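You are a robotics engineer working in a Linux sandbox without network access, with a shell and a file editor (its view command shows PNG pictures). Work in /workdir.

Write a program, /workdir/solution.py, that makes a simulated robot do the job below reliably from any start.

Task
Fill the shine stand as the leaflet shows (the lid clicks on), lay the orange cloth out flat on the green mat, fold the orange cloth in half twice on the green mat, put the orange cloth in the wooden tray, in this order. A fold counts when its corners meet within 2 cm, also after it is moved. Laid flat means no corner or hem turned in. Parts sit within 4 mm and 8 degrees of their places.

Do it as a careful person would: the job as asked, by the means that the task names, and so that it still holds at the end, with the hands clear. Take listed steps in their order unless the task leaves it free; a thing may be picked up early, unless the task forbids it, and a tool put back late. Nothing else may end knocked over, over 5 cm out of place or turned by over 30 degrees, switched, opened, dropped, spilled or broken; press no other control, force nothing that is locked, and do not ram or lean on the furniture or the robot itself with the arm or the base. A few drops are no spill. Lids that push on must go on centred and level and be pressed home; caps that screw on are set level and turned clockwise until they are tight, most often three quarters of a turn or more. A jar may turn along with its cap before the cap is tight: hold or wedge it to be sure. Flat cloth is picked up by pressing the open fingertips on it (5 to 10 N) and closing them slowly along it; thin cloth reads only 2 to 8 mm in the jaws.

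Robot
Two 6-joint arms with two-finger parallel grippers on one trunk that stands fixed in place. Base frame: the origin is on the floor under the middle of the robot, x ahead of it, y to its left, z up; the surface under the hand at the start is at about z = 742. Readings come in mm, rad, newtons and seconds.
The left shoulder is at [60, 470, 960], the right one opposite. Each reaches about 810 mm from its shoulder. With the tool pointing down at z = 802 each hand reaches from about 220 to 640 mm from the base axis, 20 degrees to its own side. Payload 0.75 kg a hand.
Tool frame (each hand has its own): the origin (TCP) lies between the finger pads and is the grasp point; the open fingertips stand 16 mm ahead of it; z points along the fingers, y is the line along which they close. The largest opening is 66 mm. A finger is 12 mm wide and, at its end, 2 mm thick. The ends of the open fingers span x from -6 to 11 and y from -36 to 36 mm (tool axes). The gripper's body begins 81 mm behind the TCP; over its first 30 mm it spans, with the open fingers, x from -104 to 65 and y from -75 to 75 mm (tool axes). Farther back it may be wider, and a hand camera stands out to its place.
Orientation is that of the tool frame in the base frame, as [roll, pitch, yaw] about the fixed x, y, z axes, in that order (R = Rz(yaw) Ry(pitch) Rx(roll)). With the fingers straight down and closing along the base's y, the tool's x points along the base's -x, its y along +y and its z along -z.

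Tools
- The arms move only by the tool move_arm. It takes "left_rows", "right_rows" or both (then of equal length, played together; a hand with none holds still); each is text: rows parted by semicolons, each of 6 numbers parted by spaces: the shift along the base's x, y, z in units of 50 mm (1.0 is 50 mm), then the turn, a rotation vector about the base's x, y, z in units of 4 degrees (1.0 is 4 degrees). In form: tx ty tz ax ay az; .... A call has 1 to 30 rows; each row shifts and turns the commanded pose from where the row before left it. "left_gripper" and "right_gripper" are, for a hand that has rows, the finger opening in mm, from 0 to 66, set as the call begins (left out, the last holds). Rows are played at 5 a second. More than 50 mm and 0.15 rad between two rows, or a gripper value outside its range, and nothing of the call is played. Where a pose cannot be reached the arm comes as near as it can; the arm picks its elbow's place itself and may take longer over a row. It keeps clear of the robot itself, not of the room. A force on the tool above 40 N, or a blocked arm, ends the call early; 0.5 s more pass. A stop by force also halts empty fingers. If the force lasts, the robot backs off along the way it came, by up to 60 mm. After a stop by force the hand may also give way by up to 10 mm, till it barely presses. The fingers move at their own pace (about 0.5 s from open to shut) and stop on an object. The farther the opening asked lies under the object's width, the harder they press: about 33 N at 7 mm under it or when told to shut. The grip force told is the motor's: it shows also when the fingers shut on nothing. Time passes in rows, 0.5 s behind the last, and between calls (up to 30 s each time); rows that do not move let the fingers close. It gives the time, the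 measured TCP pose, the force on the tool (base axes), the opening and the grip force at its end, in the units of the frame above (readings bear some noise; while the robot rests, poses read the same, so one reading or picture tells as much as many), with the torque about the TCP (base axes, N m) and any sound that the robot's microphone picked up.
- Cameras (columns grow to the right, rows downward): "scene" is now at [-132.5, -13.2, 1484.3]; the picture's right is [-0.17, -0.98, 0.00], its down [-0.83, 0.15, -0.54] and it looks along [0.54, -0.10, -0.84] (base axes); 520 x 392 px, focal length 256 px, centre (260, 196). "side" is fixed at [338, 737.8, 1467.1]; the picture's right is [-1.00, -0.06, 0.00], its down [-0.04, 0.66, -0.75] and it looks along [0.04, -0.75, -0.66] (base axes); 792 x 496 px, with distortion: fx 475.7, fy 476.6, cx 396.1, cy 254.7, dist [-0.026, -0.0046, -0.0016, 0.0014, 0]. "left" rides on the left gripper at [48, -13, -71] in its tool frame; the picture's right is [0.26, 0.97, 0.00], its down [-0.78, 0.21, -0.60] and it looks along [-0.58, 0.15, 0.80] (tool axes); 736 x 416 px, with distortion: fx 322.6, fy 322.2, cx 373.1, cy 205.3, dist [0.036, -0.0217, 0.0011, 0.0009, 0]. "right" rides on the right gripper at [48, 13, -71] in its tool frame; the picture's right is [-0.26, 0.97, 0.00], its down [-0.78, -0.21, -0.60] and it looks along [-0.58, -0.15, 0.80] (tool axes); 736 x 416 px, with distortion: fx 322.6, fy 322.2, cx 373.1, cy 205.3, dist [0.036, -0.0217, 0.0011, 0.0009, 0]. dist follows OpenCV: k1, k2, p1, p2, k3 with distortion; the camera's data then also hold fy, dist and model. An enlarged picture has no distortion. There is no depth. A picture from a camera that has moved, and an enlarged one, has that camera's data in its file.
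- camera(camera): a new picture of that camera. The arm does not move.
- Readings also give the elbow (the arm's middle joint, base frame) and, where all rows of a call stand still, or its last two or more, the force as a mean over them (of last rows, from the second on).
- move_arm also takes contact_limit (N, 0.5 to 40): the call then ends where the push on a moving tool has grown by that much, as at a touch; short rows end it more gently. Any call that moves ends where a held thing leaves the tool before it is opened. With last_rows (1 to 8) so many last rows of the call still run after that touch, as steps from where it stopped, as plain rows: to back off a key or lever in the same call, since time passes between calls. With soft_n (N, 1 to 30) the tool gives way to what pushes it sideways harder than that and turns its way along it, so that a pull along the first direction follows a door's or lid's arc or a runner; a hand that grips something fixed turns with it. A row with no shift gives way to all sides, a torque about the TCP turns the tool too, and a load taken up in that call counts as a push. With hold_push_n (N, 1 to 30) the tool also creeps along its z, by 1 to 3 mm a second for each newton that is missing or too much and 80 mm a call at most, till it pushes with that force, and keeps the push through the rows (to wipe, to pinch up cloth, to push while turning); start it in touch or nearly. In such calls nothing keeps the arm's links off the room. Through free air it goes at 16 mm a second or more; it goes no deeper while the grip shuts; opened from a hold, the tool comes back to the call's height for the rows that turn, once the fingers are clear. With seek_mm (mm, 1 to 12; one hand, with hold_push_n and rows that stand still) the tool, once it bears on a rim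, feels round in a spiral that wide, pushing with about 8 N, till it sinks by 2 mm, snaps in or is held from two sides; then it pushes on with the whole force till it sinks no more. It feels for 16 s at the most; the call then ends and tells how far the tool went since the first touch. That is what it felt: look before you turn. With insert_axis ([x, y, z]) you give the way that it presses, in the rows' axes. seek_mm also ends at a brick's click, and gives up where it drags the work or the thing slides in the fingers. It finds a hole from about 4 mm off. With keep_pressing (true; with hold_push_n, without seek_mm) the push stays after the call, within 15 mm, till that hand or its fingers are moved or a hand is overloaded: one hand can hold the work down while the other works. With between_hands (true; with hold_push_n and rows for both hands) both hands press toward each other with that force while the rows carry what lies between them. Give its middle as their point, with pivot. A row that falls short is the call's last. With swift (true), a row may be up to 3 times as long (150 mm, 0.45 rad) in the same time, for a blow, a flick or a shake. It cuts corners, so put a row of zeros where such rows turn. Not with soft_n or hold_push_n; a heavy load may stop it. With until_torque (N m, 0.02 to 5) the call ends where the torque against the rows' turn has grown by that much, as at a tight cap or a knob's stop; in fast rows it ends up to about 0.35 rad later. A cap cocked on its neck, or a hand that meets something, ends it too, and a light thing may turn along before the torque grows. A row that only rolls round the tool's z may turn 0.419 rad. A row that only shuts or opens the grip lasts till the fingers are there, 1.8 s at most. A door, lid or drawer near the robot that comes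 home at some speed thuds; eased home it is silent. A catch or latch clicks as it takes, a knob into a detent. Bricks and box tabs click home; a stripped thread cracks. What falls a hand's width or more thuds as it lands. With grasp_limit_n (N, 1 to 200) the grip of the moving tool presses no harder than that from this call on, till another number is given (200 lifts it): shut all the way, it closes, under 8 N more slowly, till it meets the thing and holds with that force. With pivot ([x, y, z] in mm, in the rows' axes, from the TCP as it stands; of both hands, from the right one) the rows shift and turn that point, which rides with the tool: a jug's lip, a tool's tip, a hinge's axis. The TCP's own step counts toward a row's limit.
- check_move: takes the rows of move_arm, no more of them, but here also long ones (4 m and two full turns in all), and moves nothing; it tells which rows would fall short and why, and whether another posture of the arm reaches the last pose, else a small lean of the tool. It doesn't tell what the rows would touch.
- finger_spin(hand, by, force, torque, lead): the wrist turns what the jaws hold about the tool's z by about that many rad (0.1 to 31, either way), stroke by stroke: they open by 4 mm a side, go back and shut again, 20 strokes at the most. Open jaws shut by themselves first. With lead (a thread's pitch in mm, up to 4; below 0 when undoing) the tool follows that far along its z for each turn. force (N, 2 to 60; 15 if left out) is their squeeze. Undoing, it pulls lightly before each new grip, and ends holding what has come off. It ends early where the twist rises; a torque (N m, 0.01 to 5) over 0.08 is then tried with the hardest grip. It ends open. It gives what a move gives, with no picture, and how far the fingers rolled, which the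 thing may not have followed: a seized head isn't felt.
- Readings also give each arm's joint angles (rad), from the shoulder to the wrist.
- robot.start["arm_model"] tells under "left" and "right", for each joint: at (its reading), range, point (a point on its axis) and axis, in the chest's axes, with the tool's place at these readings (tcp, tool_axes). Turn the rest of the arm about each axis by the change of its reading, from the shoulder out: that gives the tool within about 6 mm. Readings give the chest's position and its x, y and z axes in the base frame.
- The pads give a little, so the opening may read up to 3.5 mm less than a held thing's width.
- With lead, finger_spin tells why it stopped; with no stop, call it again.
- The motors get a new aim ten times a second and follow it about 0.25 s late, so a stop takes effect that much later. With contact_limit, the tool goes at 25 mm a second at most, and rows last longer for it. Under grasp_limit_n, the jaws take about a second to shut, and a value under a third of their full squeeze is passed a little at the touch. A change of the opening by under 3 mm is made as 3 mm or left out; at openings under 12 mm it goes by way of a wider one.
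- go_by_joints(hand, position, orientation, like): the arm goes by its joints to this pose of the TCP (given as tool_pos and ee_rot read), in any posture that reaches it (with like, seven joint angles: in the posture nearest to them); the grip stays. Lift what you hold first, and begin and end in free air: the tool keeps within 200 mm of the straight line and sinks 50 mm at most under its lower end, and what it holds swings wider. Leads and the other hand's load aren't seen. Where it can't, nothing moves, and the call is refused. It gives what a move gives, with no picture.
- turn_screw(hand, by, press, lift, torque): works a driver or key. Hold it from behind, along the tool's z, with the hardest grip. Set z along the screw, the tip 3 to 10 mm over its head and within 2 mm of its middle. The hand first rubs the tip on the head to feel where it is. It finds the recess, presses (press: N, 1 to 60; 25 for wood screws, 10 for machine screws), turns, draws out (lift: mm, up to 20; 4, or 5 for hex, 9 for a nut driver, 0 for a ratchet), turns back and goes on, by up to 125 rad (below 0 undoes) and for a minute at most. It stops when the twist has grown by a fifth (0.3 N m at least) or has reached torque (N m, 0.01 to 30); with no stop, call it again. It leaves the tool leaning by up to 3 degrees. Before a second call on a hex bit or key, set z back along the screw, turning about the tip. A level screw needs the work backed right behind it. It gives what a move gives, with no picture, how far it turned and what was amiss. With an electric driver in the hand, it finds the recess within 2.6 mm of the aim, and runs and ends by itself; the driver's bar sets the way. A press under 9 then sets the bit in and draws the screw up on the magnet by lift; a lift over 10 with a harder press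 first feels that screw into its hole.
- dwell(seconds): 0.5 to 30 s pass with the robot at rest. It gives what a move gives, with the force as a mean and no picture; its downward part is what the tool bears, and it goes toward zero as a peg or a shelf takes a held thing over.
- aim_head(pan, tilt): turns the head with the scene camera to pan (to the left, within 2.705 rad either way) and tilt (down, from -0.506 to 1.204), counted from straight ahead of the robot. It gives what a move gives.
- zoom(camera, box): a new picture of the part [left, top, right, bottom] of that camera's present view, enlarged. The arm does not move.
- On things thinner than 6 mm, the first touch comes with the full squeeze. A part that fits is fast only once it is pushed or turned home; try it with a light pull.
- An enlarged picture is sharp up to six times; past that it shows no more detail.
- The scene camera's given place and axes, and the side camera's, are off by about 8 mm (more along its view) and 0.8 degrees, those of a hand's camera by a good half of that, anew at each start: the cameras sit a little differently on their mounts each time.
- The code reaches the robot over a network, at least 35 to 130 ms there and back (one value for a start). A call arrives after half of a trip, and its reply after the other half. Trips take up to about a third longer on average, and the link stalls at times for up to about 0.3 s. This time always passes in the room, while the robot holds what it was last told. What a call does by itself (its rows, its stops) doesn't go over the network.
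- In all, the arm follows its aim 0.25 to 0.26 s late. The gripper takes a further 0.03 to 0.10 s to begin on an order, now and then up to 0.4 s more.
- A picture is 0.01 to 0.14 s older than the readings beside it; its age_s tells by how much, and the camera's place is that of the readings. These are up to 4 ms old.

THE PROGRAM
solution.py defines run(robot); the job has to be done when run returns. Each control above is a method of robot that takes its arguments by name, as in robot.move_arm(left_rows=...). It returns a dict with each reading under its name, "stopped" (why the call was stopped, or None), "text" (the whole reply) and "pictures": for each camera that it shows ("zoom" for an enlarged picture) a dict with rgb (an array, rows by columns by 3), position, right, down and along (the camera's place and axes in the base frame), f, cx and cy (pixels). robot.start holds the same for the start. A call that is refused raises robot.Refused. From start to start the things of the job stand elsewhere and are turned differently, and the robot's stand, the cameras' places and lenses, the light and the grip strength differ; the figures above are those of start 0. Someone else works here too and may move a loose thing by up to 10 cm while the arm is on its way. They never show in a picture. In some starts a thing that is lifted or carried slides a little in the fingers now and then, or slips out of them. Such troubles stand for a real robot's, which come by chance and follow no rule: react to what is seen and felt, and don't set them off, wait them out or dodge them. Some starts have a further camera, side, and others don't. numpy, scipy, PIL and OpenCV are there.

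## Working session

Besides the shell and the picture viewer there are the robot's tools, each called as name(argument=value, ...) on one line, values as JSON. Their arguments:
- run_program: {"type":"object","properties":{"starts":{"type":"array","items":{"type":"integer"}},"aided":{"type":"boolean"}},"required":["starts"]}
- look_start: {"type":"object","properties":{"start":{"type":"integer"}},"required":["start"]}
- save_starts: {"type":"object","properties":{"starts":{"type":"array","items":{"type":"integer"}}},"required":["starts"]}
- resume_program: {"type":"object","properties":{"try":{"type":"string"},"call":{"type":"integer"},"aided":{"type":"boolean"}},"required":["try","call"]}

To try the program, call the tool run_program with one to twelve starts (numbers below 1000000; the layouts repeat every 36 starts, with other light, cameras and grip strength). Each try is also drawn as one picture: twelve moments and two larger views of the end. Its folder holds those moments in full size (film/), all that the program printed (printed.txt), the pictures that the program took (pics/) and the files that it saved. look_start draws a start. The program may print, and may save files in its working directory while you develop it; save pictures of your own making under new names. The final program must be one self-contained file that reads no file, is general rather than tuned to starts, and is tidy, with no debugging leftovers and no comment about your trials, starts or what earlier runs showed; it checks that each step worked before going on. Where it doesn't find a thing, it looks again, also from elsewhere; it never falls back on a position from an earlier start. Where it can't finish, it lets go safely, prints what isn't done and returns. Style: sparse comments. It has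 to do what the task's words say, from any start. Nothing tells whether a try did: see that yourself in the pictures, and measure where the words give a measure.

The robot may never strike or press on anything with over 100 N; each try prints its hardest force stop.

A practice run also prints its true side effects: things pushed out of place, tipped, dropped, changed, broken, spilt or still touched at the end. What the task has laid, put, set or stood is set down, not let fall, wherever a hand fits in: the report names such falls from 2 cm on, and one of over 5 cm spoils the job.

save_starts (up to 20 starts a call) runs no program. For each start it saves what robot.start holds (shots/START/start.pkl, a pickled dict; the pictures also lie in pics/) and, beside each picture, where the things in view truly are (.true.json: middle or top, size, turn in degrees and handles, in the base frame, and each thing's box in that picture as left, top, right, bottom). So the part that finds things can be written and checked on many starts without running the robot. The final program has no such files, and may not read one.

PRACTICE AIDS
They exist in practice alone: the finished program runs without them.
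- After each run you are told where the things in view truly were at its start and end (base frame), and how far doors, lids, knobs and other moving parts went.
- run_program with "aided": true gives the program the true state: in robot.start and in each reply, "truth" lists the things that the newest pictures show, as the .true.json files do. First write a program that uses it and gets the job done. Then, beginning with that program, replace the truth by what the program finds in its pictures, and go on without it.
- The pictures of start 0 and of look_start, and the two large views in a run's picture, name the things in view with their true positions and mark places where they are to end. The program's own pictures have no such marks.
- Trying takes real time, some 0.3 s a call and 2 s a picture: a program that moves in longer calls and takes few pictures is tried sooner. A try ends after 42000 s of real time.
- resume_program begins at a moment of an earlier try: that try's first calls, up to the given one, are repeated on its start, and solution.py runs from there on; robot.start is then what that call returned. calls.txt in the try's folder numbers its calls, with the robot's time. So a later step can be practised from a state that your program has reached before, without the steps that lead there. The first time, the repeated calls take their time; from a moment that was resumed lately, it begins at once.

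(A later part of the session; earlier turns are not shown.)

```bash
cd /workdir && cat src/core.py
```

```text
import copy

import cv2
import numpy as np
from scipy import ndimage
from scipy.optimize import least_squares
from scipy.spatial.transform import Rotation

# ---------------------------------------------------------------- geometry (mm, rad)

UP = np.array([0.0, 0.0, 1.0])
TOOL_DOWN = np.diag([-1.0, 1.0, -1.0])
POSE_SCALE = np.array([1, 1, 1, 0.003, 0.003, 0.003])
MAT_Z = 742.0
TABLE_Z = MAT_Z - 2


def rot(vector):
    return cv2.Rodrigues(np.asarray(vector, float))[0]


def rotvec(matrix):
    return Rotation.from_matrix(matrix).as_rotvec()


def rot_y(angle):
    c, s = np.cos(angle), np.sin(angle)
    return np.array([[c, 0, s], [0, 1, 0], [-s, 0, c]])


def rot_z(angle):
    c, s = np.cos(angle), np.sin(angle)
    return np.array([[c, -s, 0], [s, c, 0], [0, 0, 1]])


def norm(vector):
    return np.linalg.norm(vector, axis=-1)


def unit(vector):
    vector = np.asarray(vector, float)
    return vector / (norm(vector)[..., None] + 1e-12)


def wrap(angle, period=2 * np.pi):
    return (angle + period / 2) % period - period / 2


def heading(vector):
    return np.arctan2(vector[1], vector[0])


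def towards(angle):
    return np.array([np.cos(angle), np.sin(angle), 0.0])


def at_height(point, z):
    return np.array([point[0], point[1], z], float)


def meet_level(origin, rays, z):
    return origin + rays * ((z - origin[2]) / np.minimum(rays[..., 2], -0.02))[..., None]


def segment(a, b, count):
    """Points along a line, and its direction at each."""
    a, b = np.array(a, float), np.array(b, float)
    steps = (np.arange(count)[:, None] + 0.5) / count
    return a + steps * (b - a), np.tile(unit(b - a), (count, 1))


def join(curves):
    return [np.concatenate(column) for column in zip(*curves)]


def rectangle(centre, half_x, half_y, count, trim=0.0):
    signs = np.array([[1, 1, 0], [-1, 1, 0], [-1, -1, 0], [1, -1, 0]])
    corners = centre + signs * [half_x, half_y, 0]
    return join(segment(a + trim * unit(b - a), b - trim * unit(b - a), count)
                for a, b in zip(corners, np.roll(corners, -1, 0)))


def circle(centre, radius, count):
    a = np.arange(count) * 2 * np.pi / count
    return (centre + radius * np.c_[np.cos(a), np.sin(a), 0 * a],
            np.c_[-np.sin(a), np.cos(a), 0 * a])


def box_distance(points, half, radius):
    """Signed distance in the plane from a rectangle that is grown by radius."""
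    out = np.abs(points[..., :2]) - half
    return norm(np.maximum(out, 0)) + np.minimum(out.max(-1), 0) - radius


class Pose:
    def __init__(self, position, axes=None):
        self.p = np.array(position, float)
        self.R = np.eye(3) if axes is None else axes

    def __matmul__(self, other):
        return Pose(self.apply(other.p), self.R @ other.R)

    def apply(self, points):
        return np.asarray(points, float) @ self.R.T + self.p

    def local(self, points):
        return (np.asarray(points, float) - self.p) @ self.R

    def inverse(self):
        return Pose(-self.p @ self.R, self.R.T)

    def shifted(self, shift):
        return Pose(self.p + shift, self.R)

    def moved(self, twist):
        return Pose(self.p + twist[:3], rot(twist[3:6]) @ self.R)

    def twist_to(self, other):
        return np.r_[other.p - self.p, rotvec(other.R @ self.R.T)]

    @property
    def yaw(self):
        return heading(self.R[:, 1]) - np.pi / 2


class Trouble(Exception):
    """A step that could not be done."""


# ---------------------------------------------------------------- pictures

class View:
    """A picture with the camera that took it."""

    def __init__(self, picture):
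        self.rgb = picture["rgb"]
        u, _, v = np.linalg.svd(np.c_[picture["right"], picture["down"], picture["along"]])
        self.pose = Pose(picture["position"], u @ v)
        self.focal = np.array([picture["f"], picture.get("fy", picture["f"])])
        self.centre = np.array([picture["cx"], picture["cy"]]) - 0.5
        self.dist = np.array(picture.get("dist", np.zeros(5)), float)
        self.size = np.array(self.rgb.shape[1::-1])
        self.hidden = np.zeros(self.rgb.shape[:2], np.uint8)

    def placed(self, pose):
        view = copy.copy(self)
        view.pose = pose
        return view

    def moved(self, twist):
        return self.placed(self.pose.moved(twist))

    def project(self, points):
        local = self.pose.local(points)
        depth = np.maximum(local[..., 2], 1e-3)
        x, y = local[..., 0] / depth, local[..., 1] / depth
        if self.dist.any():
            k1, k2, p1, p2, k3 = self.dist
            r = np.minimum(x * x + y * y, 2.2)
            gain = 1 + r * (k1 + r * (k2 + r * k3))
            a, b = np.clip(x, -2, 2), np.clip(y, -2, 2)
            x = x * gain + 2 * p1 * a * b + p2 * (r + 2 * a * a)
            y = y * gain + p1 * (r + 2 * b * b) + 2 * p2 * a * b
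        return np.stack([x, y], -1) * self.focal + self.centre

    def rays(self, pixels):
        flat = (np.asarray(pixels, float) - self.centre) / self.focal
        if self.dist.any():
            flat = cv2.undistortPoints(flat.reshape(-1, 1, 2), np.eye(3), self.dist).reshape(flat.shape)
        return np.concatenate([flat, np.ones(flat.shape[:-1] + (1,))], -1) @ self.pose.R.T

    def on_level(self, pixels, z):
        return meet_level(self.pose.p, self.rays(pixels), z)

    def inside(self, pixels, margin=0):
        return ((pixels >= margin) & (pixels <= self.size - 1 - margin)).all(-1)

    def scale(self, points):
        """Pixels to the millimetre."""
        return self.focal[0] / np.maximum(self.pose.local(points)[..., 2], 1.0)

    def across(self, points, tangents):
        """Pixels of points on a curve, and the curve's normals in the picture."""
        pixels = self.project(points)
        along = unit(self.project(points + 0.2 * tangents) - pixels)
        return pixels, np.c_[-along[:, 1], along[:, 0]]


def sample(image, pixels):
    shape = pixels.shape[:-1]
    grid = np.clip(pixels, -9999, 9999).reshape(-1, shape[-1], 2).astype(np.float32)
    values = cv2.remap(image, grid[..., 0], grid[..., 1], cv2.INTER_LINEAR, borderMode=cv2.BORDER_REPLICATE)
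    return values.reshape(shape + image.shape[2:])


def blur(image, sigma):
    return cv2.GaussianBlur(image.astype(np.float32), (0, 0), sigma)


def disc(radius):
    return cv2.getStructuringElement(cv2.MORPH_ELLIPSE, (2 * int(radius) + 1,) * 2)


def profiles(image, pixels, normals, offsets, spread=(0,)):
    """The image across a curve at each of its pixels, averaged a little along it."""
    along = np.c_[normals[:, 1], -normals[:, 0]][:, None]
    lines = pixels[:, None] + offsets[:, None] * normals[:, None]
    return np.mean([sample(image, lines + step * along) for step in spread], 0)


def peaks(scores, offsets):
    """Offset and height of the highest peak in each row."""
    best = np.clip(scores.argmax(1), 1, len(offsets) - 2)
    a, b, c = (scores[np.arange(len(scores)), best + k] for k in (-1, 0, 1))
    part = np.clip(0.5 * (a - c) / np.minimum(a - 2 * b + c, -1e-9), -1, 1)
    return offsets[best] + part * (offsets[1] - offsets[0]), np.where((b >= a) & (b >= c), b, 0)


def greenness(rgb):
    smooth = blur(rgb, 0.7) + 6
    red, green, blue = np.moveaxis(smooth, -1, 0)
    return (green - red - 2 * np.maximum(blue - 1.15 * green, 0)) / (green + red)


def largest_blob(mask):
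    count, labels, stats, _ = cv2.connectedComponentsWithStats(mask.astype(np.uint8))
    if count < 2:
        return np.zeros(mask.shape, np.uint8)
    return (labels == 1 + stats[1:, cv2.CC_STAT_AREA].argmax()).astype(np.uint8)


def outline(mask):
    contours = cv2.findContours(mask.astype(np.uint8), cv2.RETR_EXTERNAL, cv2.CHAIN_APPROX_NONE)[0]
    return max(contours, key=cv2.contourArea)[:, 0].astype(float)


def solve(residuals, start, scale, **options):
    """Robust least squares with steps sized by scale."""
    scale = np.asarray(scale, float)

    def jacobian(x):
        here = residuals(x)
        return np.array([(residuals(x + step) - here) / step.sum() for step in np.diag(scale * 0.1)]).T

    options = {"loss": "soft_l1", "max_nfev": 25, "xtol": 1e-4, "ftol": 1e-5, **options}
    return least_squares(residuals, start, jacobian, x_scale=scale, **options)


# ---------------------------------------------------------------- arms

UPPER_ARM, ELBOW_OFFSET, FOREARM, HAND = 305.85, 0.196, 300.0, 200.0
STIFFNESS = np.array([300e3, 300e3, 220e3, 100e3, 100e3, 30e3])  # N mm / rad
FINGERTIP = np.array([3.0, 0.0, 16.0])
# Calibration: joint zeros, camera shift and turn on its mount, shift of the shoulder.
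CALIBRATION_SPREAD = np.array([0.025, 0.01, 0.01, 0.05, 0.04, 0.05, 4, 4, 4, 0.008, 0.008, 0.008, 14, 14, 2.5])


class Arm:
    def __init__(self, side, start):
        self.side = side
        model = start["arm_model"][side]
        self.shoulder = np.round(np.add(model["point"][1], start["chest position"]))
        self.sense = np.sign(model["axis"][0][2])
        self.limits = np.delete(model["range"], 2, 0)
        self.calibration = np.zeros(15)
        # How far each joint's command has to lead it while it turns backward, and forward.
        self.lead = np.array([[-3, -26, -23, -4, -5, -8], [3, -4, 0, 4, 5, 8]]) / 1000
        self.drift = np.zeros(6)
        self.push = np.zeros(3)
        self.read(start)
        self.mount_as_read = self.reading.inverse() @ View(start["pictures"][side]).pose
        self.command = self.reading
        self.aim = self.pose

    def read(self, reply):
        axes = Rotation.from_euler("xyz", reply[self.side + "_ee_rot"]).as_matrix()
        self.reading = Pose(reply[self.side + "_tool_pos"], axes)
        self.cocked = reply[self.side + "_joint angles"][5] < 0  # the wrist is bent back
        self.joints = self.inverse(self.reading)
        self.opening = reply[self.side + "_opening"]
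        self.force = np.array(reply.get(self.side + "_mean force", reply[self.side + "_force"]))

    def chain(self, q):
        """Tool pose, and a point and the direction of each joint's axis."""
        waist = rot_z(self.sense * q[0])
        elbow = self.shoulder + waist @ rot_y(q[1] + ELBOW_OFFSET) @ UP * UPPER_ARM
        forearm = waist @ rot_y(q[1] + q[2]) @ rot_z(self.sense * q[3])
        wrist = elbow + forearm[:, 2] * FOREARM
        axes = forearm @ rot_y(q[4]) @ rot_z(self.sense * q[5])
        points = [self.shoulder, self.shoulder, elbow, wrist, wrist, wrist]
        directions = [self.sense * UP, waist[:, 1], waist[:, 1], self.sense * forearm[:, 2],
                      forearm[:, 1], self.sense * axes[:, 2]]
        return Pose(wrist + axes[:, 2] * HAND, axes), np.array(points), np.array(directions)

    def forward(self, q):
        return self.chain(q)[0]

    def inverse(self, pose):
        wrist = pose.p - pose.R[:, 2] * HAND - self.shoulder
        span = min(norm(wrist), UPPER_ARM + FOREARM - 0.01)
        lift = np.arccos((span ** 2 + UPPER_ARM ** 2 - FOREARM ** 2) / (2 * span * UPPER_ARM))
        bend = np.arccos((span ** 2 - UPPER_ARM ** 2 - FOREARM ** 2) / (2 * UPPER_ARM * FOREARM))
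        q0 = heading(wrist)
        q1 = np.arctan2(norm(wrist[:2]), wrist[2]) - lift - ELBOW_OFFSET
        q2 = bend + ELBOW_OFFSET
        m = (rot_z(q0) @ rot_y(q1 + q2)).T @ pose.R
        q3, q4, q5 = heading(m[:, 2]), np.arccos(np.clip(m[2, 2], -1, 1)), np.arctan2(m[2, 1], -m[2, 0])
        if self.cocked:
            q3, q4, q5 = wrap(q3 + np.pi), -q4, wrap(q5 + np.pi)
        return np.array([self.sense * q0, q1, q2, self.sense * q3, q4, self.sense * q5])

    def true_pose(self, q, calibration):
        return self.forward(q + calibration[:6]).shifted(calibration[12:])

    def mount(self, calibration):
        return self.mount_as_read.moved(calibration[6:12])

    def camera(self, q, calibration):
        return self.true_pose(q, calibration) @ self.mount(calibration)

    @property
    def pose(self):
        return self.true_pose(self.joints, self.calibration)

    def joints_for(self, pose):
        return self.inverse(pose.shifted(-self.calibration[12:])) - self.calibration[:6]

    def reaches(self, pose, margin=12.0):
        wrist = pose.p - pose.R[:, 2] * HAND - self.calibration[12:]
        return norm(wrist - self.shoulder) < UPPER_ARM + FOREARM - margin

    def overreach(self, wrists, ways):
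        """By about how many mm the wrist's places, with the tool along ways, lie beyond easy reach."""
        wrists = wrists - self.shoulder - self.calibration[12:]
        span, out = norm(wrists), unit(wrists * [1, 1, 0])
        lift = np.arccos(np.minimum(span / (UPPER_ARM + FOREARM), 1))
        pitch = np.arccos(wrists[..., 2] / span)
        forearm = out * np.sin(pitch + lift)[..., None] + UP * np.cos(pitch + lift)[..., None]
        bend = np.arccos(np.clip((forearm * ways).sum(-1), -1, 1))
        return np.max([0 * span, span - UPPER_ARM - FOREARM + 17, 200 * (0.2 - bend),
                       150 * (pitch - lift - ELBOW_OFFSET - self.calibration[1] - self.limits[1, 1] + 0.04)], 0)

    def can_take(self, pose):
        q = self.joints_for(pose)
        return (self.reaches(pose) and q[4] > 0.25
                and (q > self.limits[:, 0] + 0.08).all() and (q < self.limits[:, 1] - 0.08).all())

    def outward(self, point):
        return heading(np.asarray(point) - self.shoulder)

    def tool(self, point, yaw, lean=0.0):
        """The tool at point, turned by yaw, its fingers leaning away from the shoulder."""
        out = self.outward(point)
        return Pose(point, rot_z(out) @ rot_y(-lean) @ rot_z(yaw - out) @ TOOL_DOWN)

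    @property
    def home(self):
        return self.tool(self.shoulder + [230, 0, 70], 0.0)

    def eased(self, pose, margin=14.0):
        """The pose, leaning further where the arm would not reach it."""
        lean = rot(0.03 * np.cross(towards(self.outward(pose.p)), UP))
        for _ in range(50):
            if not self.reaches(pose, margin):
                pose = Pose(pose.p, lean @ pose.R)
        return pose

    def easy_tool(self, point, yaw, lean=0.0):
        return self.eased(self.tool(point, yaw, lean), 25)

    def give(self, pose):
        """How far each joint yields to a force at the tool."""
        _, points, directions = self.chain(self.joints_for(pose))
        return np.cross(directions, pose.p - points) / STIFFNESS[:, None]

    def straining(self, pose, force):
        """The pose to aim at so as to push with force while held at pose."""
        return self.true_pose(self.joints_for(pose) + self.give(pose) @ force, self.calibration)

    def row(self, pose, push):
        """The next row, allowing for the sag, friction and give of the joints."""
        q, levers = self.joints_for(pose), self.give(pose)
        change = q - self.joints_for(self.aim) + levers @ (push - self.push)
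        self.drift = np.clip(self.drift + change / 0.0015, -1, 1)
        backward, forward = self.lead[0] - [0, 0.02 * (np.sin(q[1]) - 0.2), 0, 0, 0, 0], self.lead[1]
        lead = backward + (forward - backward) * (self.drift + 1) / 2
        twist = self.command.twist_to(self.forward(q + lead + levers @ push))
        twist /= max(1, norm(twist[:3]) / 49.5, norm(twist[3:]) / 0.148)
        self.command, self.aim, self.push = self.command.moved(twist), pose, push
        return " ".join("%.5f" % v for v in np.r_[twist[:3] / 50, np.degrees(twist[3:]) / 4])

    def learn(self):
        """Adapts the leads to what a move in free air fell short by."""
        miss = np.clip(self.joints_for(self.aim) - self.joints, -0.008, 0.008)
        self.lead += 0.45 * miss * np.array([self.drift < -0.7, self.drift > 0.7])

    def restart(self, command):
        self.aim, self.command, self.push, self.drift = self.pose, command, np.zeros(3), np.zeros(6)

    def line(self, start, goal, count):
        """Poses along a straight line; the tool turns the way that the wrist allows."""
        def split(pose):
            swing = np.cross(-UP, pose.R[:, 2])
            swing = unit(swing) * np.arccos(np.clip(-pose.R[2, 2], -1, 1))
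            out = self.outward(pose.p)
            return np.r_[pose.p, swing, out + wrap(Pose(pose.p, rot(-swing) @ pose.R).yaw - out)]

        a, b = split(start), split(goal)
        count = max(count, int(np.ceil(norm((b - a)[3:]) / 0.125)))
        return [Pose(v[:3], rot(v[3:6]) @ rot_z(v[6]) @ TOOL_DOWN) for v in np.linspace(a, b, count + 1)[1:]]


class Rig:
    """The robot, in a frame in which the mat lies level."""

    def __init__(self, robot):
        self.robot = robot
        self.left, self.right = self.arms = [Arm(side, robot.start) for side in ("left", "right")]
        self.head = None
        self.reply = robot.start
        self.snaps = 0

    def take(self, reply):
        self.reply = reply
        self.snaps += any(line.startswith("heard") and ("snap" in line or "click" in line)
                          for line in reply["text"].splitlines())
        for arm in self.arms:
            arm.read(reply)
        return reply

    def play(self, paths, grip=None, push=None, free=True, **options):
        """Plays equally long lists of poses; each hand's push (N) goes over to push on the way."""
        count = len(next(iter(paths.values())))
        pushes = {arm: np.linspace(arm.push, np.zeros(3) if push is None else push, count + 1)[1:] for arm in paths}
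        for first in range(0, count, 30):
            call = dict(options)
            for arm, poses in paths.items():
                rows = map(arm.row, poses[first:first + 30], pushes[arm][first:first + 30])
                call[arm.side + "_rows"] = ";".join(rows)
                if grip is not None:
                    call[arm.side + "_gripper"] = float(grip[arm] if isinstance(grip, dict) else grip)
            reply = self.take(self.robot.move_arm(**call))
            if reply["stopped"] or "out of reach" in reply["text"]:
                for arm in paths:
                    self.jump(arm, arm.pose.shifted(2 * UP), arm.cocked)
                return False
        if free and push is None:
            for arm in paths:
                arm.learn()
        return True

    def move(self, routes, step=40.0, rows=1, rest=0, **options):
        """Moves each hand through its list of poses in straight lines, step mm a row."""
        paths = {arm: [arm.aim] for arm in routes}
        for goals in zip(*routes.values()):
            legs = [(arm, paths[arm][-1], goal) for arm, goal in zip(routes, goals)]
            count = max(len(arm.line(a, b, max(rows, int(np.ceil(norm(b.p - a.p) / step))))) for arm, a, b in legs)
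            for arm, a, b in legs:
                paths[arm] += arm.line(a, b, count)
        return self.play({arm: path[1:] + path[-1:] * rest for arm, path in paths.items()}, **options)

    def settle(self, goals, tolerance=1.0, tries=4):
        """Corrects the hands in free air until they are at their goals."""
        for _ in range(tries):
            off = [arm for arm, goal in goals.items()
                   if norm(arm.pose.twist_to(goal) * [1, 1, 0.5, 50, 50, 20]) > tolerance]
            if not off:
                break
            for arm in off:
                arm.aim, arm.drift = arm.pose, np.zeros(6)
            self.move({arm: [goals[arm]] for arm in off}, step=10, rest=1)

    def jump(self, arm, pose, cocked=False):
        """An absolute move, after which the commanded pose is known."""
        arm.cocked = cocked
        q = arm.joints_for(pose) + arm.lead.mean(0)
        command = arm.forward(q)
        try:
            done = not self.take(self.robot.go_by_joints(
                hand=arm.side, position=command.p.tolist(), like=np.insert(q, 2, 0).tolist(),
                orientation=Rotation.from_matrix(command.R).as_euler("xyz").tolist()))["stopped"]
        except self.robot.Refused:
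            done = False
            arm.read(self.reply)
        arm.restart(command if done else arm.reading)
        return done

    def park(self, *arms):
        for arm in arms or self.arms:
            if arm.cocked:
                self.jump(arm, arm.home)
        self.move({arm: [arm.home] for arm in arms or self.arms})

    def head_view(self, point, radius):
        """An enlarged picture from the head that reaches radius mm to each side of point."""
        size = self.head.size
        half = np.minimum(radius * self.head.scale(point) * size / size[0], size / 2)
        centre = np.clip(self.head.project(point), half, size - half)
        box = [float(v) for v in np.r_[centre - half, centre + half]]
        return View(self.robot.zoom(camera="scene", box=box)["pictures"]["zoom"]).placed(self.head.pose)
```

```bash
cd /workdir && cat src/fill.py src/pair.py src/clear.py
```

```text
from devlib import *
from calib import *
from things import *
from clear import *

# ---------------------------------------------------------------- filling the stand

POCKET_FLOOR, HOLDER_TOP, LID_SEAT = 8.0, 28.0, 21.0
PAD = np.array([2.5, 0.0, 10.0])
ROBOT_BASE = Solid(Pose([-120, 0, 0]), (300, 700), 0, 870)


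class Part:
    """A loose part: where the fingertips take it, and its seat and the rim round that on the stand."""

    def __init__(self, kind, width, tip_z, spot, seat_z, rim_z, foot=TABLE_Z):
        self.kind, self.width, self.tip_z, self.foot = kind, width, tip_z, foot
        self.seat, self.depth = at_height(spot, seat_z), rim_z - seat_z
        self.rise = kind.height - tip_z + 14
        self.pose = self.doubted = None
        half = kind.half + kind.radius
        self.points = (block(np.r_[-half, 0], np.r_[half, kind.height], 10) if kind.period
                       else lathe((kind.radius, 0), (kind.radius, kind.height))[::3])

    @property
    def solid(self):
        return Solid(self.pose, self.kind.half, self.kind.radius, self.pose.p[2] + self.kind.height)

    def grip(self, yaw, tilt, shift):
        """The tool's pose in the part's frame."""
        axes = rot_z(yaw) @ rot_y(-tilt) @ TOOL_DOWN
        height = self.tip_z + 6 * np.cos(tilt) + 6 * abs(np.sin(tilt))
        return Pose(height * UP + shift * towards(yaw) - axes @ PAD, axes)


class Filling:
    def __init__(self, rig, mat):
        self.rig, self.mat, self.arm = rig, mat, rig.left
        self.tin = Part(TIN, 52, 13, TIN_POCKET, POCKET_FLOOR, STAND_TOP)
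        self.lid = Part(LID, 54, 2, TIN_POCKET, POCKET_FLOOR + LID_SEAT, POCKET_FLOOR + TIN.height)
        self.brush = Part(BRUSH, 34, 15, SLOT, POCKET_FLOOR, STAND_TOP)
        self.bottle = Part(BOTTLE, 31, 28, BOTTLE_POCKET, POCKET_FLOOR, STAND_TOP)
        self.dauber = Part(DAUBER, 24, 82, BUSH, POCKET_FLOOR, BUSH_TOP, foot=TABLE_Z + 4)
        self.parts = [self.tin, self.lid, self.brush, self.bottle, self.dauber]
        self.middle = mat.apply([-40, 340, 0])
        self.stand, self.fixed = None, [ROBOT_BASE]

    def solids(self, but=None):
        return self.fixed + [part.solid for part in self.parts if part is not but and part.pose]

    def look(self, point, yaw, distance=190.0):
        """A picture from the hand with point in the clear space beyond the fingertips."""
        arm = self.arm
        pose = arm.easy_tool(point + distance * UP, yaw)
        for _ in range(4):
            camera = pose @ arm.mount(arm.calibration)
            pose = arm.easy_tool(pose.p + point - camera.apply(distance * unit([0, -0.25, 1])), yaw)
            pose = arm.easy_tool(at_height(pose.p, max(pose.p[2], TABLE_Z + 145)), yaw)
        self.rig.move({arm: [pose]}, grip=66, rest=3)
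        return hand_view(self.rig, arm)

    def head_view(self, point, radius):
        view = self.rig.head_view(point, radius)
        hide_arm(view, self.arm)
        return view

    def outlooks(self):
        """Views of the stand's surroundings, each with the half sides of what to search in it."""
        yield self.head_view(self.middle + 20 * UP, 330), (260, 280)
        yield self.head_view(self.middle + 20 * UP, 450), (330, 400)
        for shift in ((-90, -70, 0), (-90, 80, 0), (70, 80, 0), (70, -70, 0)):
            view = self.look(self.middle + shift, self.arm.outward(self.middle + shift), 260)
            self.rig.park(self.arm)
            yield view, (330, 400)

    def locate(self, part, view, half):
        """Finds a loose part on the table or on top of the stand."""
        pose, support = part.kind.search(view, self.middle, half, part.foot)
        if pose:
            top = view.project(pose.p + part.kind.height * UP)
            raised = view.on_level(top, TABLE_Z + STAND_TOP + part.kind.height)
            if box_distance(self.stand.local(raised), STAND.half, 0) < 0:
                pose, support = part.kind.search(view, raised, (90, 90), TABLE_Z + STAND_TOP)
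        log('   ', part.kind.name, round(support, 2), end='')  # DEV
        if support > part.kind.enough:
            part.pose = pose
        return support > part.kind.enough

    def survey(self, first):
        """Looks for the parts from first on."""
        for view, half in self.outlooks():
            found = [self.locate(part, view, half) for part in self.parts[self.parts.index(first):]]
            log()  # DEV
            if found[0]:
                return view
            keep('lost', view)  # DEV
        raise Trouble("the %s was not found" % first.kind.name)

    def find_stand(self):
        for view, half in self.outlooks():
            self.stand, support = STAND.search(view, self.middle, half)
            if support > STAND.enough:
                break
        else:
            raise Trouble("the shine stand was not found")
        plate = find_plate(view, self.middle, (300, 400))
        self.survey(self.dauber)
        out = self.arm.outward(self.stand.p)
        views = [self.look(self.stand.p + STAND_TOP * UP, out + turn) for turn in (-0.9, 0.4)]
        self.rig.park(self.arm)
        pose, support = STAND.refine(views, self.stand)
        log('stand', round(support, 2), self.mat.local(self.stand.p), self.mat.local(pose.p), round((pose.yaw - self.mat.yaw) * 57, 2))  # DEV
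        if support > STAND.enough:
            self.stand = pose
        self.fixed += [Solid(self.stand, STAND.half, 0, TABLE_Z + STAND_TOP),
                       post(self.stand.apply(at_height(BUSH, 0)), 12, TABLE_Z + BUSH_TOP),
                       Solid(Pose(self.dauber.pose.p, self.mat.R), (20, 20), 0, TABLE_Z + HOLDER_TOP + 2)]
        if plate:
            self.fixed += [Solid(*plate, 1, TABLE_Z + 9), Solid(plate[0], plate[1] - 15, 0, TABLE_Z + 28)]

    def goal(self, part):
        if part is self.lid:
            return Pose(self.tin.pose.p + LID_SEAT * UP)
        return self.stand @ Pose(part.seat, rot_z(np.pi / 2))

    def plan(self, part):
        """The grip and the part's pose in its seat that leave the hand most room."""
        arm, goal, solids = self.arm, self.goal(part), self.solids(part)
        turns = np.radians(np.arange(0, 360, 180 if part.kind.period else 15))
        wide, narrow = hand_points(min(66, part.width + 14)), hand_points(min(66, part.width + 8))

        def merit(tool, points, others):
            if not (arm.can_take(tool) and arm.can_take(tool.shifted(45 * UP))):
                return -np.inf
            q = arm.joints_for(tool)
            strain = 0.5 * q[5] ** 2 + 2 * q[3] ** 2 + 25 * max(0, q[1] - 0.85)
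            return min(clearance(tool, others, points), 12) - strain

        best = (-np.inf,)
        for shift in (0, 12, -12) if part.kind.period else (0,):
            for tilt in np.radians([0, 8, -8, 16, -16, 22, -22, 28, -28, 34, -34, 40, -40, 48, 56]):
                grips = [part.grip(turn, tilt, shift) for turn in turns]
                taking = np.array([merit(part.pose @ grip, wide, solids) for grip in grips])
                setting = np.array([merit(goal @ grip, narrow, solids[:1] + solids[2:]) for grip in grips])
                score = (min(taking.max(), setting.max()) + 0.2 * (taking.max() + setting.max())
                         - 8 * abs(tilt) - 0.05 * abs(shift))
                if score > best[0]:
                    best = score, grips[taking.argmax()], turns[setting.argmax()] - turns[taking.argmax()]
                    chosen = np.round([score, taking.max(), setting.max(), shift, tilt * 57.3])  # DEV
        if best[0] == -np.inf:
            raise Trouble("the %s is out of reach" % part.kind.name)
        log('plan', part.kind.name, chosen)  # DEV
        return best[1], goal @ Pose(np.zeros(3), rot_z(best[2]))

    def travel(self, goal, points, solids, **options):
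        """Goes to goal at the lowest height at which points, in the tool's frame, pass over everything."""
        arm = self.arm
        for lift in range(0, 160, 8):
            ends = [Pose(at_height(pose.p, max(arm.aim.p[2], goal.p[2]) + lift), pose.R) for pose in (arm.aim, goal)]
            if min(clearance(pose, solids, points) for pose in arm.line(*ends, 24)) > 9:
                break
        return self.rig.move({arm: ends + [goal]}, step=30, rest=3, **options)

    def withdraw(self, rise):
        arm = self.arm
        top = at_height(arm.aim.p, max(arm.aim.p[2] + rise + 10, TABLE_Z + 160))
        if not self.rig.move({arm: [arm.aim.shifted(rise * UP), arm.easy_tool(top, arm.aim.yaw), arm.home]}, free=False):
            self.rig.move({arm: [arm.easy_tool(top, arm.aim.yaw), arm.home]})

    def holds(self, part):
        return abs(self.arm.opening - part.width) < 5

    def take(self, part):
        """Grips the part; returns the grip and the part's pose in its seat, or None."""
        rig, arm = self.rig, self.arm
        overview = self.survey(part)
        grip, goal = self.plan(part)
        expected, opening = part.pose, min(66, part.width + 14)
        if not self.travel((expected @ grip).shifted(part.rise * UP), hand_points(66), self.solids(), grip=66):
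            return None
        view = hand_view(rig, arm)
        turn = 0.03 if part.kind.period else 0
        pose, support = fit_pose([view], part.kind.pieces, expected, [1, 1, 1, 0, 0, turn])
        log('  near', round(support, 2), pose.p - expected.p, ptruth(rig, self.mat, part.kind, pose))  # DEV
        keep(part.kind.name + ' near', view, pose)  # DEV
        if support < 0.45 or norm(expected.twist_to(pose) * [1, 1, 1, 0, 0, 60]) > 5:
            # It has been moved, or it lies askew: that shows if it is found in the same place again.
            again = part.doubted is not None and norm(part.doubted - expected.p) < 3
            part.doubted = expected.p
            if not again:
                return None
            pose, support = fit_pose([view, overview], part.kind.pieces, expected, [5, 5, 5, 0.15, 0.15, 3 * turn],
                                     (12, 8, 5, 3, 1.5))
            log('  askew', round(support, 2), expected.twist_to(pose) * S6, ptruth(rig, self.mat, part.kind, pose))  # DEV
        if support > 0.45:
            part.pose = pose
        tool = part.pose @ grip
        rig.move({arm: [tool.shifted((part.rise - 8) * UP)]}, grip=opening)
        rig.settle({arm: tool.shifted((part.rise - 9) * UP)}, 1.5, 2)
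        if rig.move({arm: [tool]}, step=8, rest=1) and arm.pose.p[2] < tool.p[2] + 4:
            rig.move({arm: [tool]}, grip=0, grasp_limit_n=25, free=False)
            st(rig, '  shut', arm)  # DEV
            if self.holds(part):
                grip = part.pose.inverse() @ arm.pose
                return grip.shifted(-grip.R[:, 1] * (grip.p @ grip.R[:, 1])), goal
            rig.move({arm: [tool]}, grip=opening, free=False)
        return None

    def in_hand(self, part, grip):
        """Where the tool is on the held part, as the hand and the head see it."""
        arm = self.arm
        middle = arm.pose.apply(grip.local(part.kind.height / 2 * UP))
        views = [hand_view(self.rig, arm), self.head_view(middle, 140)]
        local = [view.placed(arm.pose.inverse() @ view.pose) for view in views]
        pieces = [(grip.local(points), tint) for points, tint in part.kind.pieces]
        spread = [3, 0.5, 2, 0 if part is self.brush else 0.005, 0.06, 0.005]
        slip, support = max((fit_pose(local, pieces, Pose(np.zeros(3)), spread, reaches, PAD)
                             for reaches in ((3, 1.5, 0.8), (6, 3, 1.5, 0.8), (14, 9, 6, 3, 1.5, 0.8))),
                            key=lambda fit: fit[1])
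        log('  in hand', round(support, 2), slip.apply(PAD) - PAD, np.degrees(rotvec(slip.R)), ptruth(self.rig, self.mat, part.kind, arm.pose @ slip @ grip.inverse()))  # DEV
        keep(part.kind.name + ' held', views, arm.pose, grip, slip)  # DEV
        return grip @ slip.inverse() if support > 0.3 else grip

    def insert(self, tool, depth):
        """Lowers the held part by depth past a rim, stirring where it catches."""
        rig, arm = self.rig, self.arm
        tool = tool.shifted(-0.8 * towards(arm.outward(tool.p)))
        rig.move({arm: [tool.shifted((depth + 4) * UP)]}, step=5, rest=1)
        rig.settle({arm: tool.shifted((depth + 3) * UP)}, 1.0, 2)
        height, radii = depth, [3.5, 2.5, 2.5, 1.5]
        ways = np.r_[circle(np.zeros(3), 1, 12)[0], np.zeros((1, 3))]
        for _ in range(8):
            level = tool.shifted((height - 4.5 if height > max(depth - 7, 3) else -1.5) * UP)
            rig.move({arm: [level]}, step=2.5, rest=1, free=False)
            height = arm.pose.p[2] - tool.p[2]
            st(rig, '  down %.1f' % height, arm)  # DEV
            if height < 2.5 or not radii or arm.opening < 5:
                break
            if arm.pose.p[2] > level.p[2] + 2:
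                radius = radii.pop()
                rig.play({arm: [arm.straining(tool.shifted(height * UP + radius * way), 2.5 * way - 4.5 * UP)
                                for way in ways]}, free=False)
                height = arm.pose.p[2] - tool.p[2]
                st(rig, '  stir', arm)  # DEV
        return height < 2.5 and arm.opening > 5

    def carry(self, part, grip, goal, depth):
        """Brings the held part into a seat of that depth; returns the last grip and whether it sank home."""
        rig, arm = self.rig, self.arm
        rig.move({arm: [arm.aim.shifted((36 if part is self.dauber else 12) * UP)]}, step=8, free=False)
        for _ in range(4):
            points = np.r_[hand_points(part.width), grip.local(part.points)]
            if self.holds(part):
                self.travel((goal @ grip).shifted((depth + 12) * UP), points, self.solids(part))
            if not self.holds(part):
                break
            grip = self.in_hand(part, grip)
            if self.insert(goal @ grip, depth):
                return grip, True
            peek(rig, goal.p + 25 * UP, 90)  # DEV
        return grip, False

    def press_lid(self, snaps):
        """Presses on the lid with the shut fingertips until it clicks."""
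        rig, arm = self.rig, self.arm
        top = self.lid.pose.p + LID.height * UP
        tool = arm.easy_tool(top, arm.outward(top))
        tool = tool.shifted(-tool.R @ FINGERTIP)
        rig.move({arm: [tool.shifted(12 * UP)]}, grip=0, rest=3)
        rig.move({arm: [tool.shifted(1.5 * UP)]}, step=3, free=False)
        for force in (8, 16, 23, 29, 34, 38):
            if not rig.move({arm: [arm.aim]}, rows=3, rest=1, push=-force * UP) or rig.snaps > snaps:
                break
        st(rig, '  pressed %d' % force, arm)  # DEV
        rig.move({arm: [tool.shifted(3 * UP), tool.shifted(25 * UP)]}, rows=3, free=False)
        rig.move({arm: [arm.aim]}, grip=66, rest=2, free=False)

    def sits(self, part, goal, views):
        """Whether the pictures show the part in its seat."""
        if part is self.dauber:
            pose, support = fit_pose(views, DAUBER.pieces[:1], goal, [0, 0, 1.5, 0.05, 0.05, 0], (9, 5, 3, 1.5))
        else:
            turns = [0, 0.02, 0.02] if part is self.brush else [0.02, 0.02, 0]
            pose, support = fit_pose(views, part.kind.pieces, goal, [1.5, 1.5, 1.5] + turns)
        middle = part.kind.height / 2 * UP
        log('  placed', round(support, 2), pose.apply(middle) - goal.apply(middle), goal.twist_to(pose)[3:] * 57, ptruth(self.rig, self.mat, part.kind, goal))  # DEV
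        keep(part.kind.name + ' placed', views, pose)  # DEV
        part.pose = Pose(at_height(pose.apply(middle), goal.p[2]), goal.R)
        return support > 0.3 and norm(pose.apply(middle) - goal.apply(middle)) < 4.5 and norm(goal.twist_to(pose)[3:]) < 0.12

    def put(self, part):
        rig, arm = self.rig, self.arm
        taken = self.take(part)
        if not taken:
            self.withdraw(part.rise)
            return False
        (grip, goal), snaps = taken, rig.snaps
        grip, home = self.carry(part, grip, goal, part.depth)
        if self.holds(part) and not home:
            self.carry(part, grip, part.pose, TABLE_Z + HOLDER_TOP - part.foot if part is self.dauber else 3)
        if self.holds(part):
            rig.move({arm: [arm.pose]}, rows=2, push=-2 * UP)
            rig.move({arm: [arm.aim]}, grip=min(66, part.width + 10), free=False)
        rig.move({arm: [arm.aim.shifted(part.rise * UP)]}, step=12, rest=3, free=False)
        if home and part is self.lid:
            part.pose = goal
            self.press_lid(snaps)
            home = rig.snaps > snaps
        view = hand_view(rig, arm)
        self.withdraw(20)
        return home and self.sits(part, goal, [view, self.head_view(goal.p + 30 * UP, 140)])

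    def fill(self):
        self.find_stand()
        for part in self.parts:
            if not any(self.put(part) for _ in range(5)):
                raise Trouble("the %s could not be set in its place" % part.kind.name)
        log('ALL FILLED'); snap(self.rig, 'stand', self.stand.p + 30 * UP, 200); checkpoint(self.rig, self.mat, 'filled')  # DEV
from core import *
from clear import *

# ---------------------------------------------------------------- two hands on one hem

TILTS, ROLLS = np.radians(np.arange(-78, 79, 2.0)), np.radians(np.arange(-78, 79, 2.0))


def lean_costs(arm, tip, frame, side, tilt, roll):
    """For each tilt along the hem, the cost of the best lean across it with which the arm reaches tip."""
    tilts, rolls = np.meshgrid(TILTS, ROLLS, indexing="ij")
    back = np.stack([np.cos(tilts) * np.sin(rolls), np.sin(tilts), np.cos(tilts) * np.cos(rolls)], -1) @ frame.R.T
    excess = arm.overreach(tip + (HAND + FINGERTIP[2]) * back, -back)
    level = 400 if tip[2] < MAT_Z + 8 else 1
    weights = (1, level) if side % 2 else (level, 1)
    cost = weights[0] * (tilts - tilt) ** 2 + weights[1] * (rolls - roll) ** 2 + 10 * excess
    return cost.min(1), ROLLS[cost.argmin(1)]


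def finger_pose(frame, tip, side, tilt, roll):
    """The tool with its fingertips at tip and its bracket turned by side right angles from the frame's x."""
    axes = frame.R @ rot_y(roll) @ rot([-tilt, 0, 0]) @ rot_z(side * np.pi / 2) @ TOOL_DOWN
    return Pose(tip - axes @ FINGERTIP + 6 * abs(axes[2, 0]) * UP, axes)


def hand_at(arm, frame, spot, side, roll=0.0, tilt=0.0):
    tip = frame.apply(spot)
    costs, rolls = lean_costs(arm, tip, frame, side, tilt, roll)
    return finger_pose(frame, tip, side, TILTS[costs.argmin()], rolls[costs.argmin()])


def hands_at(arms, frame, spots, roll=0.0, sides=(1, -1), tilts=(0, 0)):
    """Poses for the hands on the frame's +y and -y side, leaning no more than reach and room ask."""
    tips = frame.apply(spots)
    height = tips[:, 2].min() - MAT_Z
    (first, rolls_a), (second, rolls_b) = (lean_costs(arm, tip, frame, side, tilt, roll)
                                           for arm, tip, side, tilt in zip(arms, tips, sides, tilts))
    a, b = np.meshgrid(TILTS, TILTS, indexing="ij")
    room = norm(tips[0] - tips[1]) * np.cos((a + b) / 2) + np.where(a > b, 90, 220) * (a - b) - 146
    room -= 45 * (sides[0] == sides[1])
    grazing = np.maximum(np.maximum(a, -b) - 0.55 - height / 150, 0)
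    i, j = np.unravel_index((first[:, None] + second + 0.02 * np.maximum(-room, 0) + 50 * grazing).argmin(), a.shape)
    return {arms[0]: finger_pose(frame, tips[0], sides[0], TILTS[i], rolls_a[i]),
            arms[1]: finger_pose(frame, tips[1], sides[1], TILTS[j], rolls_b[j])}
from core import *

# ---------------------------------------------------------------- clearance

class Solid:
    """An upright box with rounded upright edges, from the table to top; a cylinder if half is zero."""

    def __init__(self, pose, half, radius, top):
        self.pose, self.half, self.radius, self.top = pose, np.array(half, float), radius, top

    def distance(self, points):
        side = box_distance(self.pose.local(points), self.half, self.radius)
        above = points[:, 2] - self.top
        return np.where((side > 0) & (above > 0), np.hypot(side, above), np.maximum(side, above))


def post(point, radius, top):
    return Solid(Pose(point), (0, 0), radius, top)


def block(low, high, pitch=14.0):
    axes = [np.linspace(a, b, int(np.ceil(abs(b - a) / pitch)) + 1) for a, b in zip(low, high)]
    return np.stack(np.meshgrid(*axes), -1).reshape(-1, 3)


HAND_BODY = [block((-38, -76, -112), (32, 76, -78)), block((-110, -24, -160), (-38, 24, -81)),
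             block((30, -30, -90), (64, 30, -56)), block((-40, -38, -230), (36, 38, -112), 24)]


def hand_pieces(opening):
    """The hand as convex clouds of points in the tool's frame."""
    finger = np.concatenate([block((-5 - 0.32 * back, opening / 2, 16 - back),
                                   (10 + 0.28 * back, opening / 2 + min(2.5 + 0.57 * back, 42), 16 - back), 7)
                             for back in (0, 4, 9, 16, 25, 36, 49, 64, 80)])
    return [finger, finger * [1, -1, 1]] + HAND_BODY


def hand_points(opening):
    return np.concatenate(hand_pieces(opening))


def hide_arm(view, arm):
    """Marks what the arm covers in a picture from the head."""
    shoulder, elbow, wrist = (block(point - 35, point + 35, 70) + arm.calibration[12:]
                              for point in arm.chain(arm.joints + arm.calibration[:6])[1][1:4])
    links = [np.r_[shoulder, elbow], np.r_[elbow, wrist]]
    for points in links + [arm.pose.apply(piece) for piece in hand_pieces(arm.opening)]:
        cv2.fillConvexPoly(view.hidden, cv2.convexHull(np.int32(np.clip(view.project(points), -9999, 9999))), 1)


def clearance(pose, solids, points):
    points = pose.apply(points)
    return min([solid.distance(points).min() for solid in solids], default=999.0)
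```

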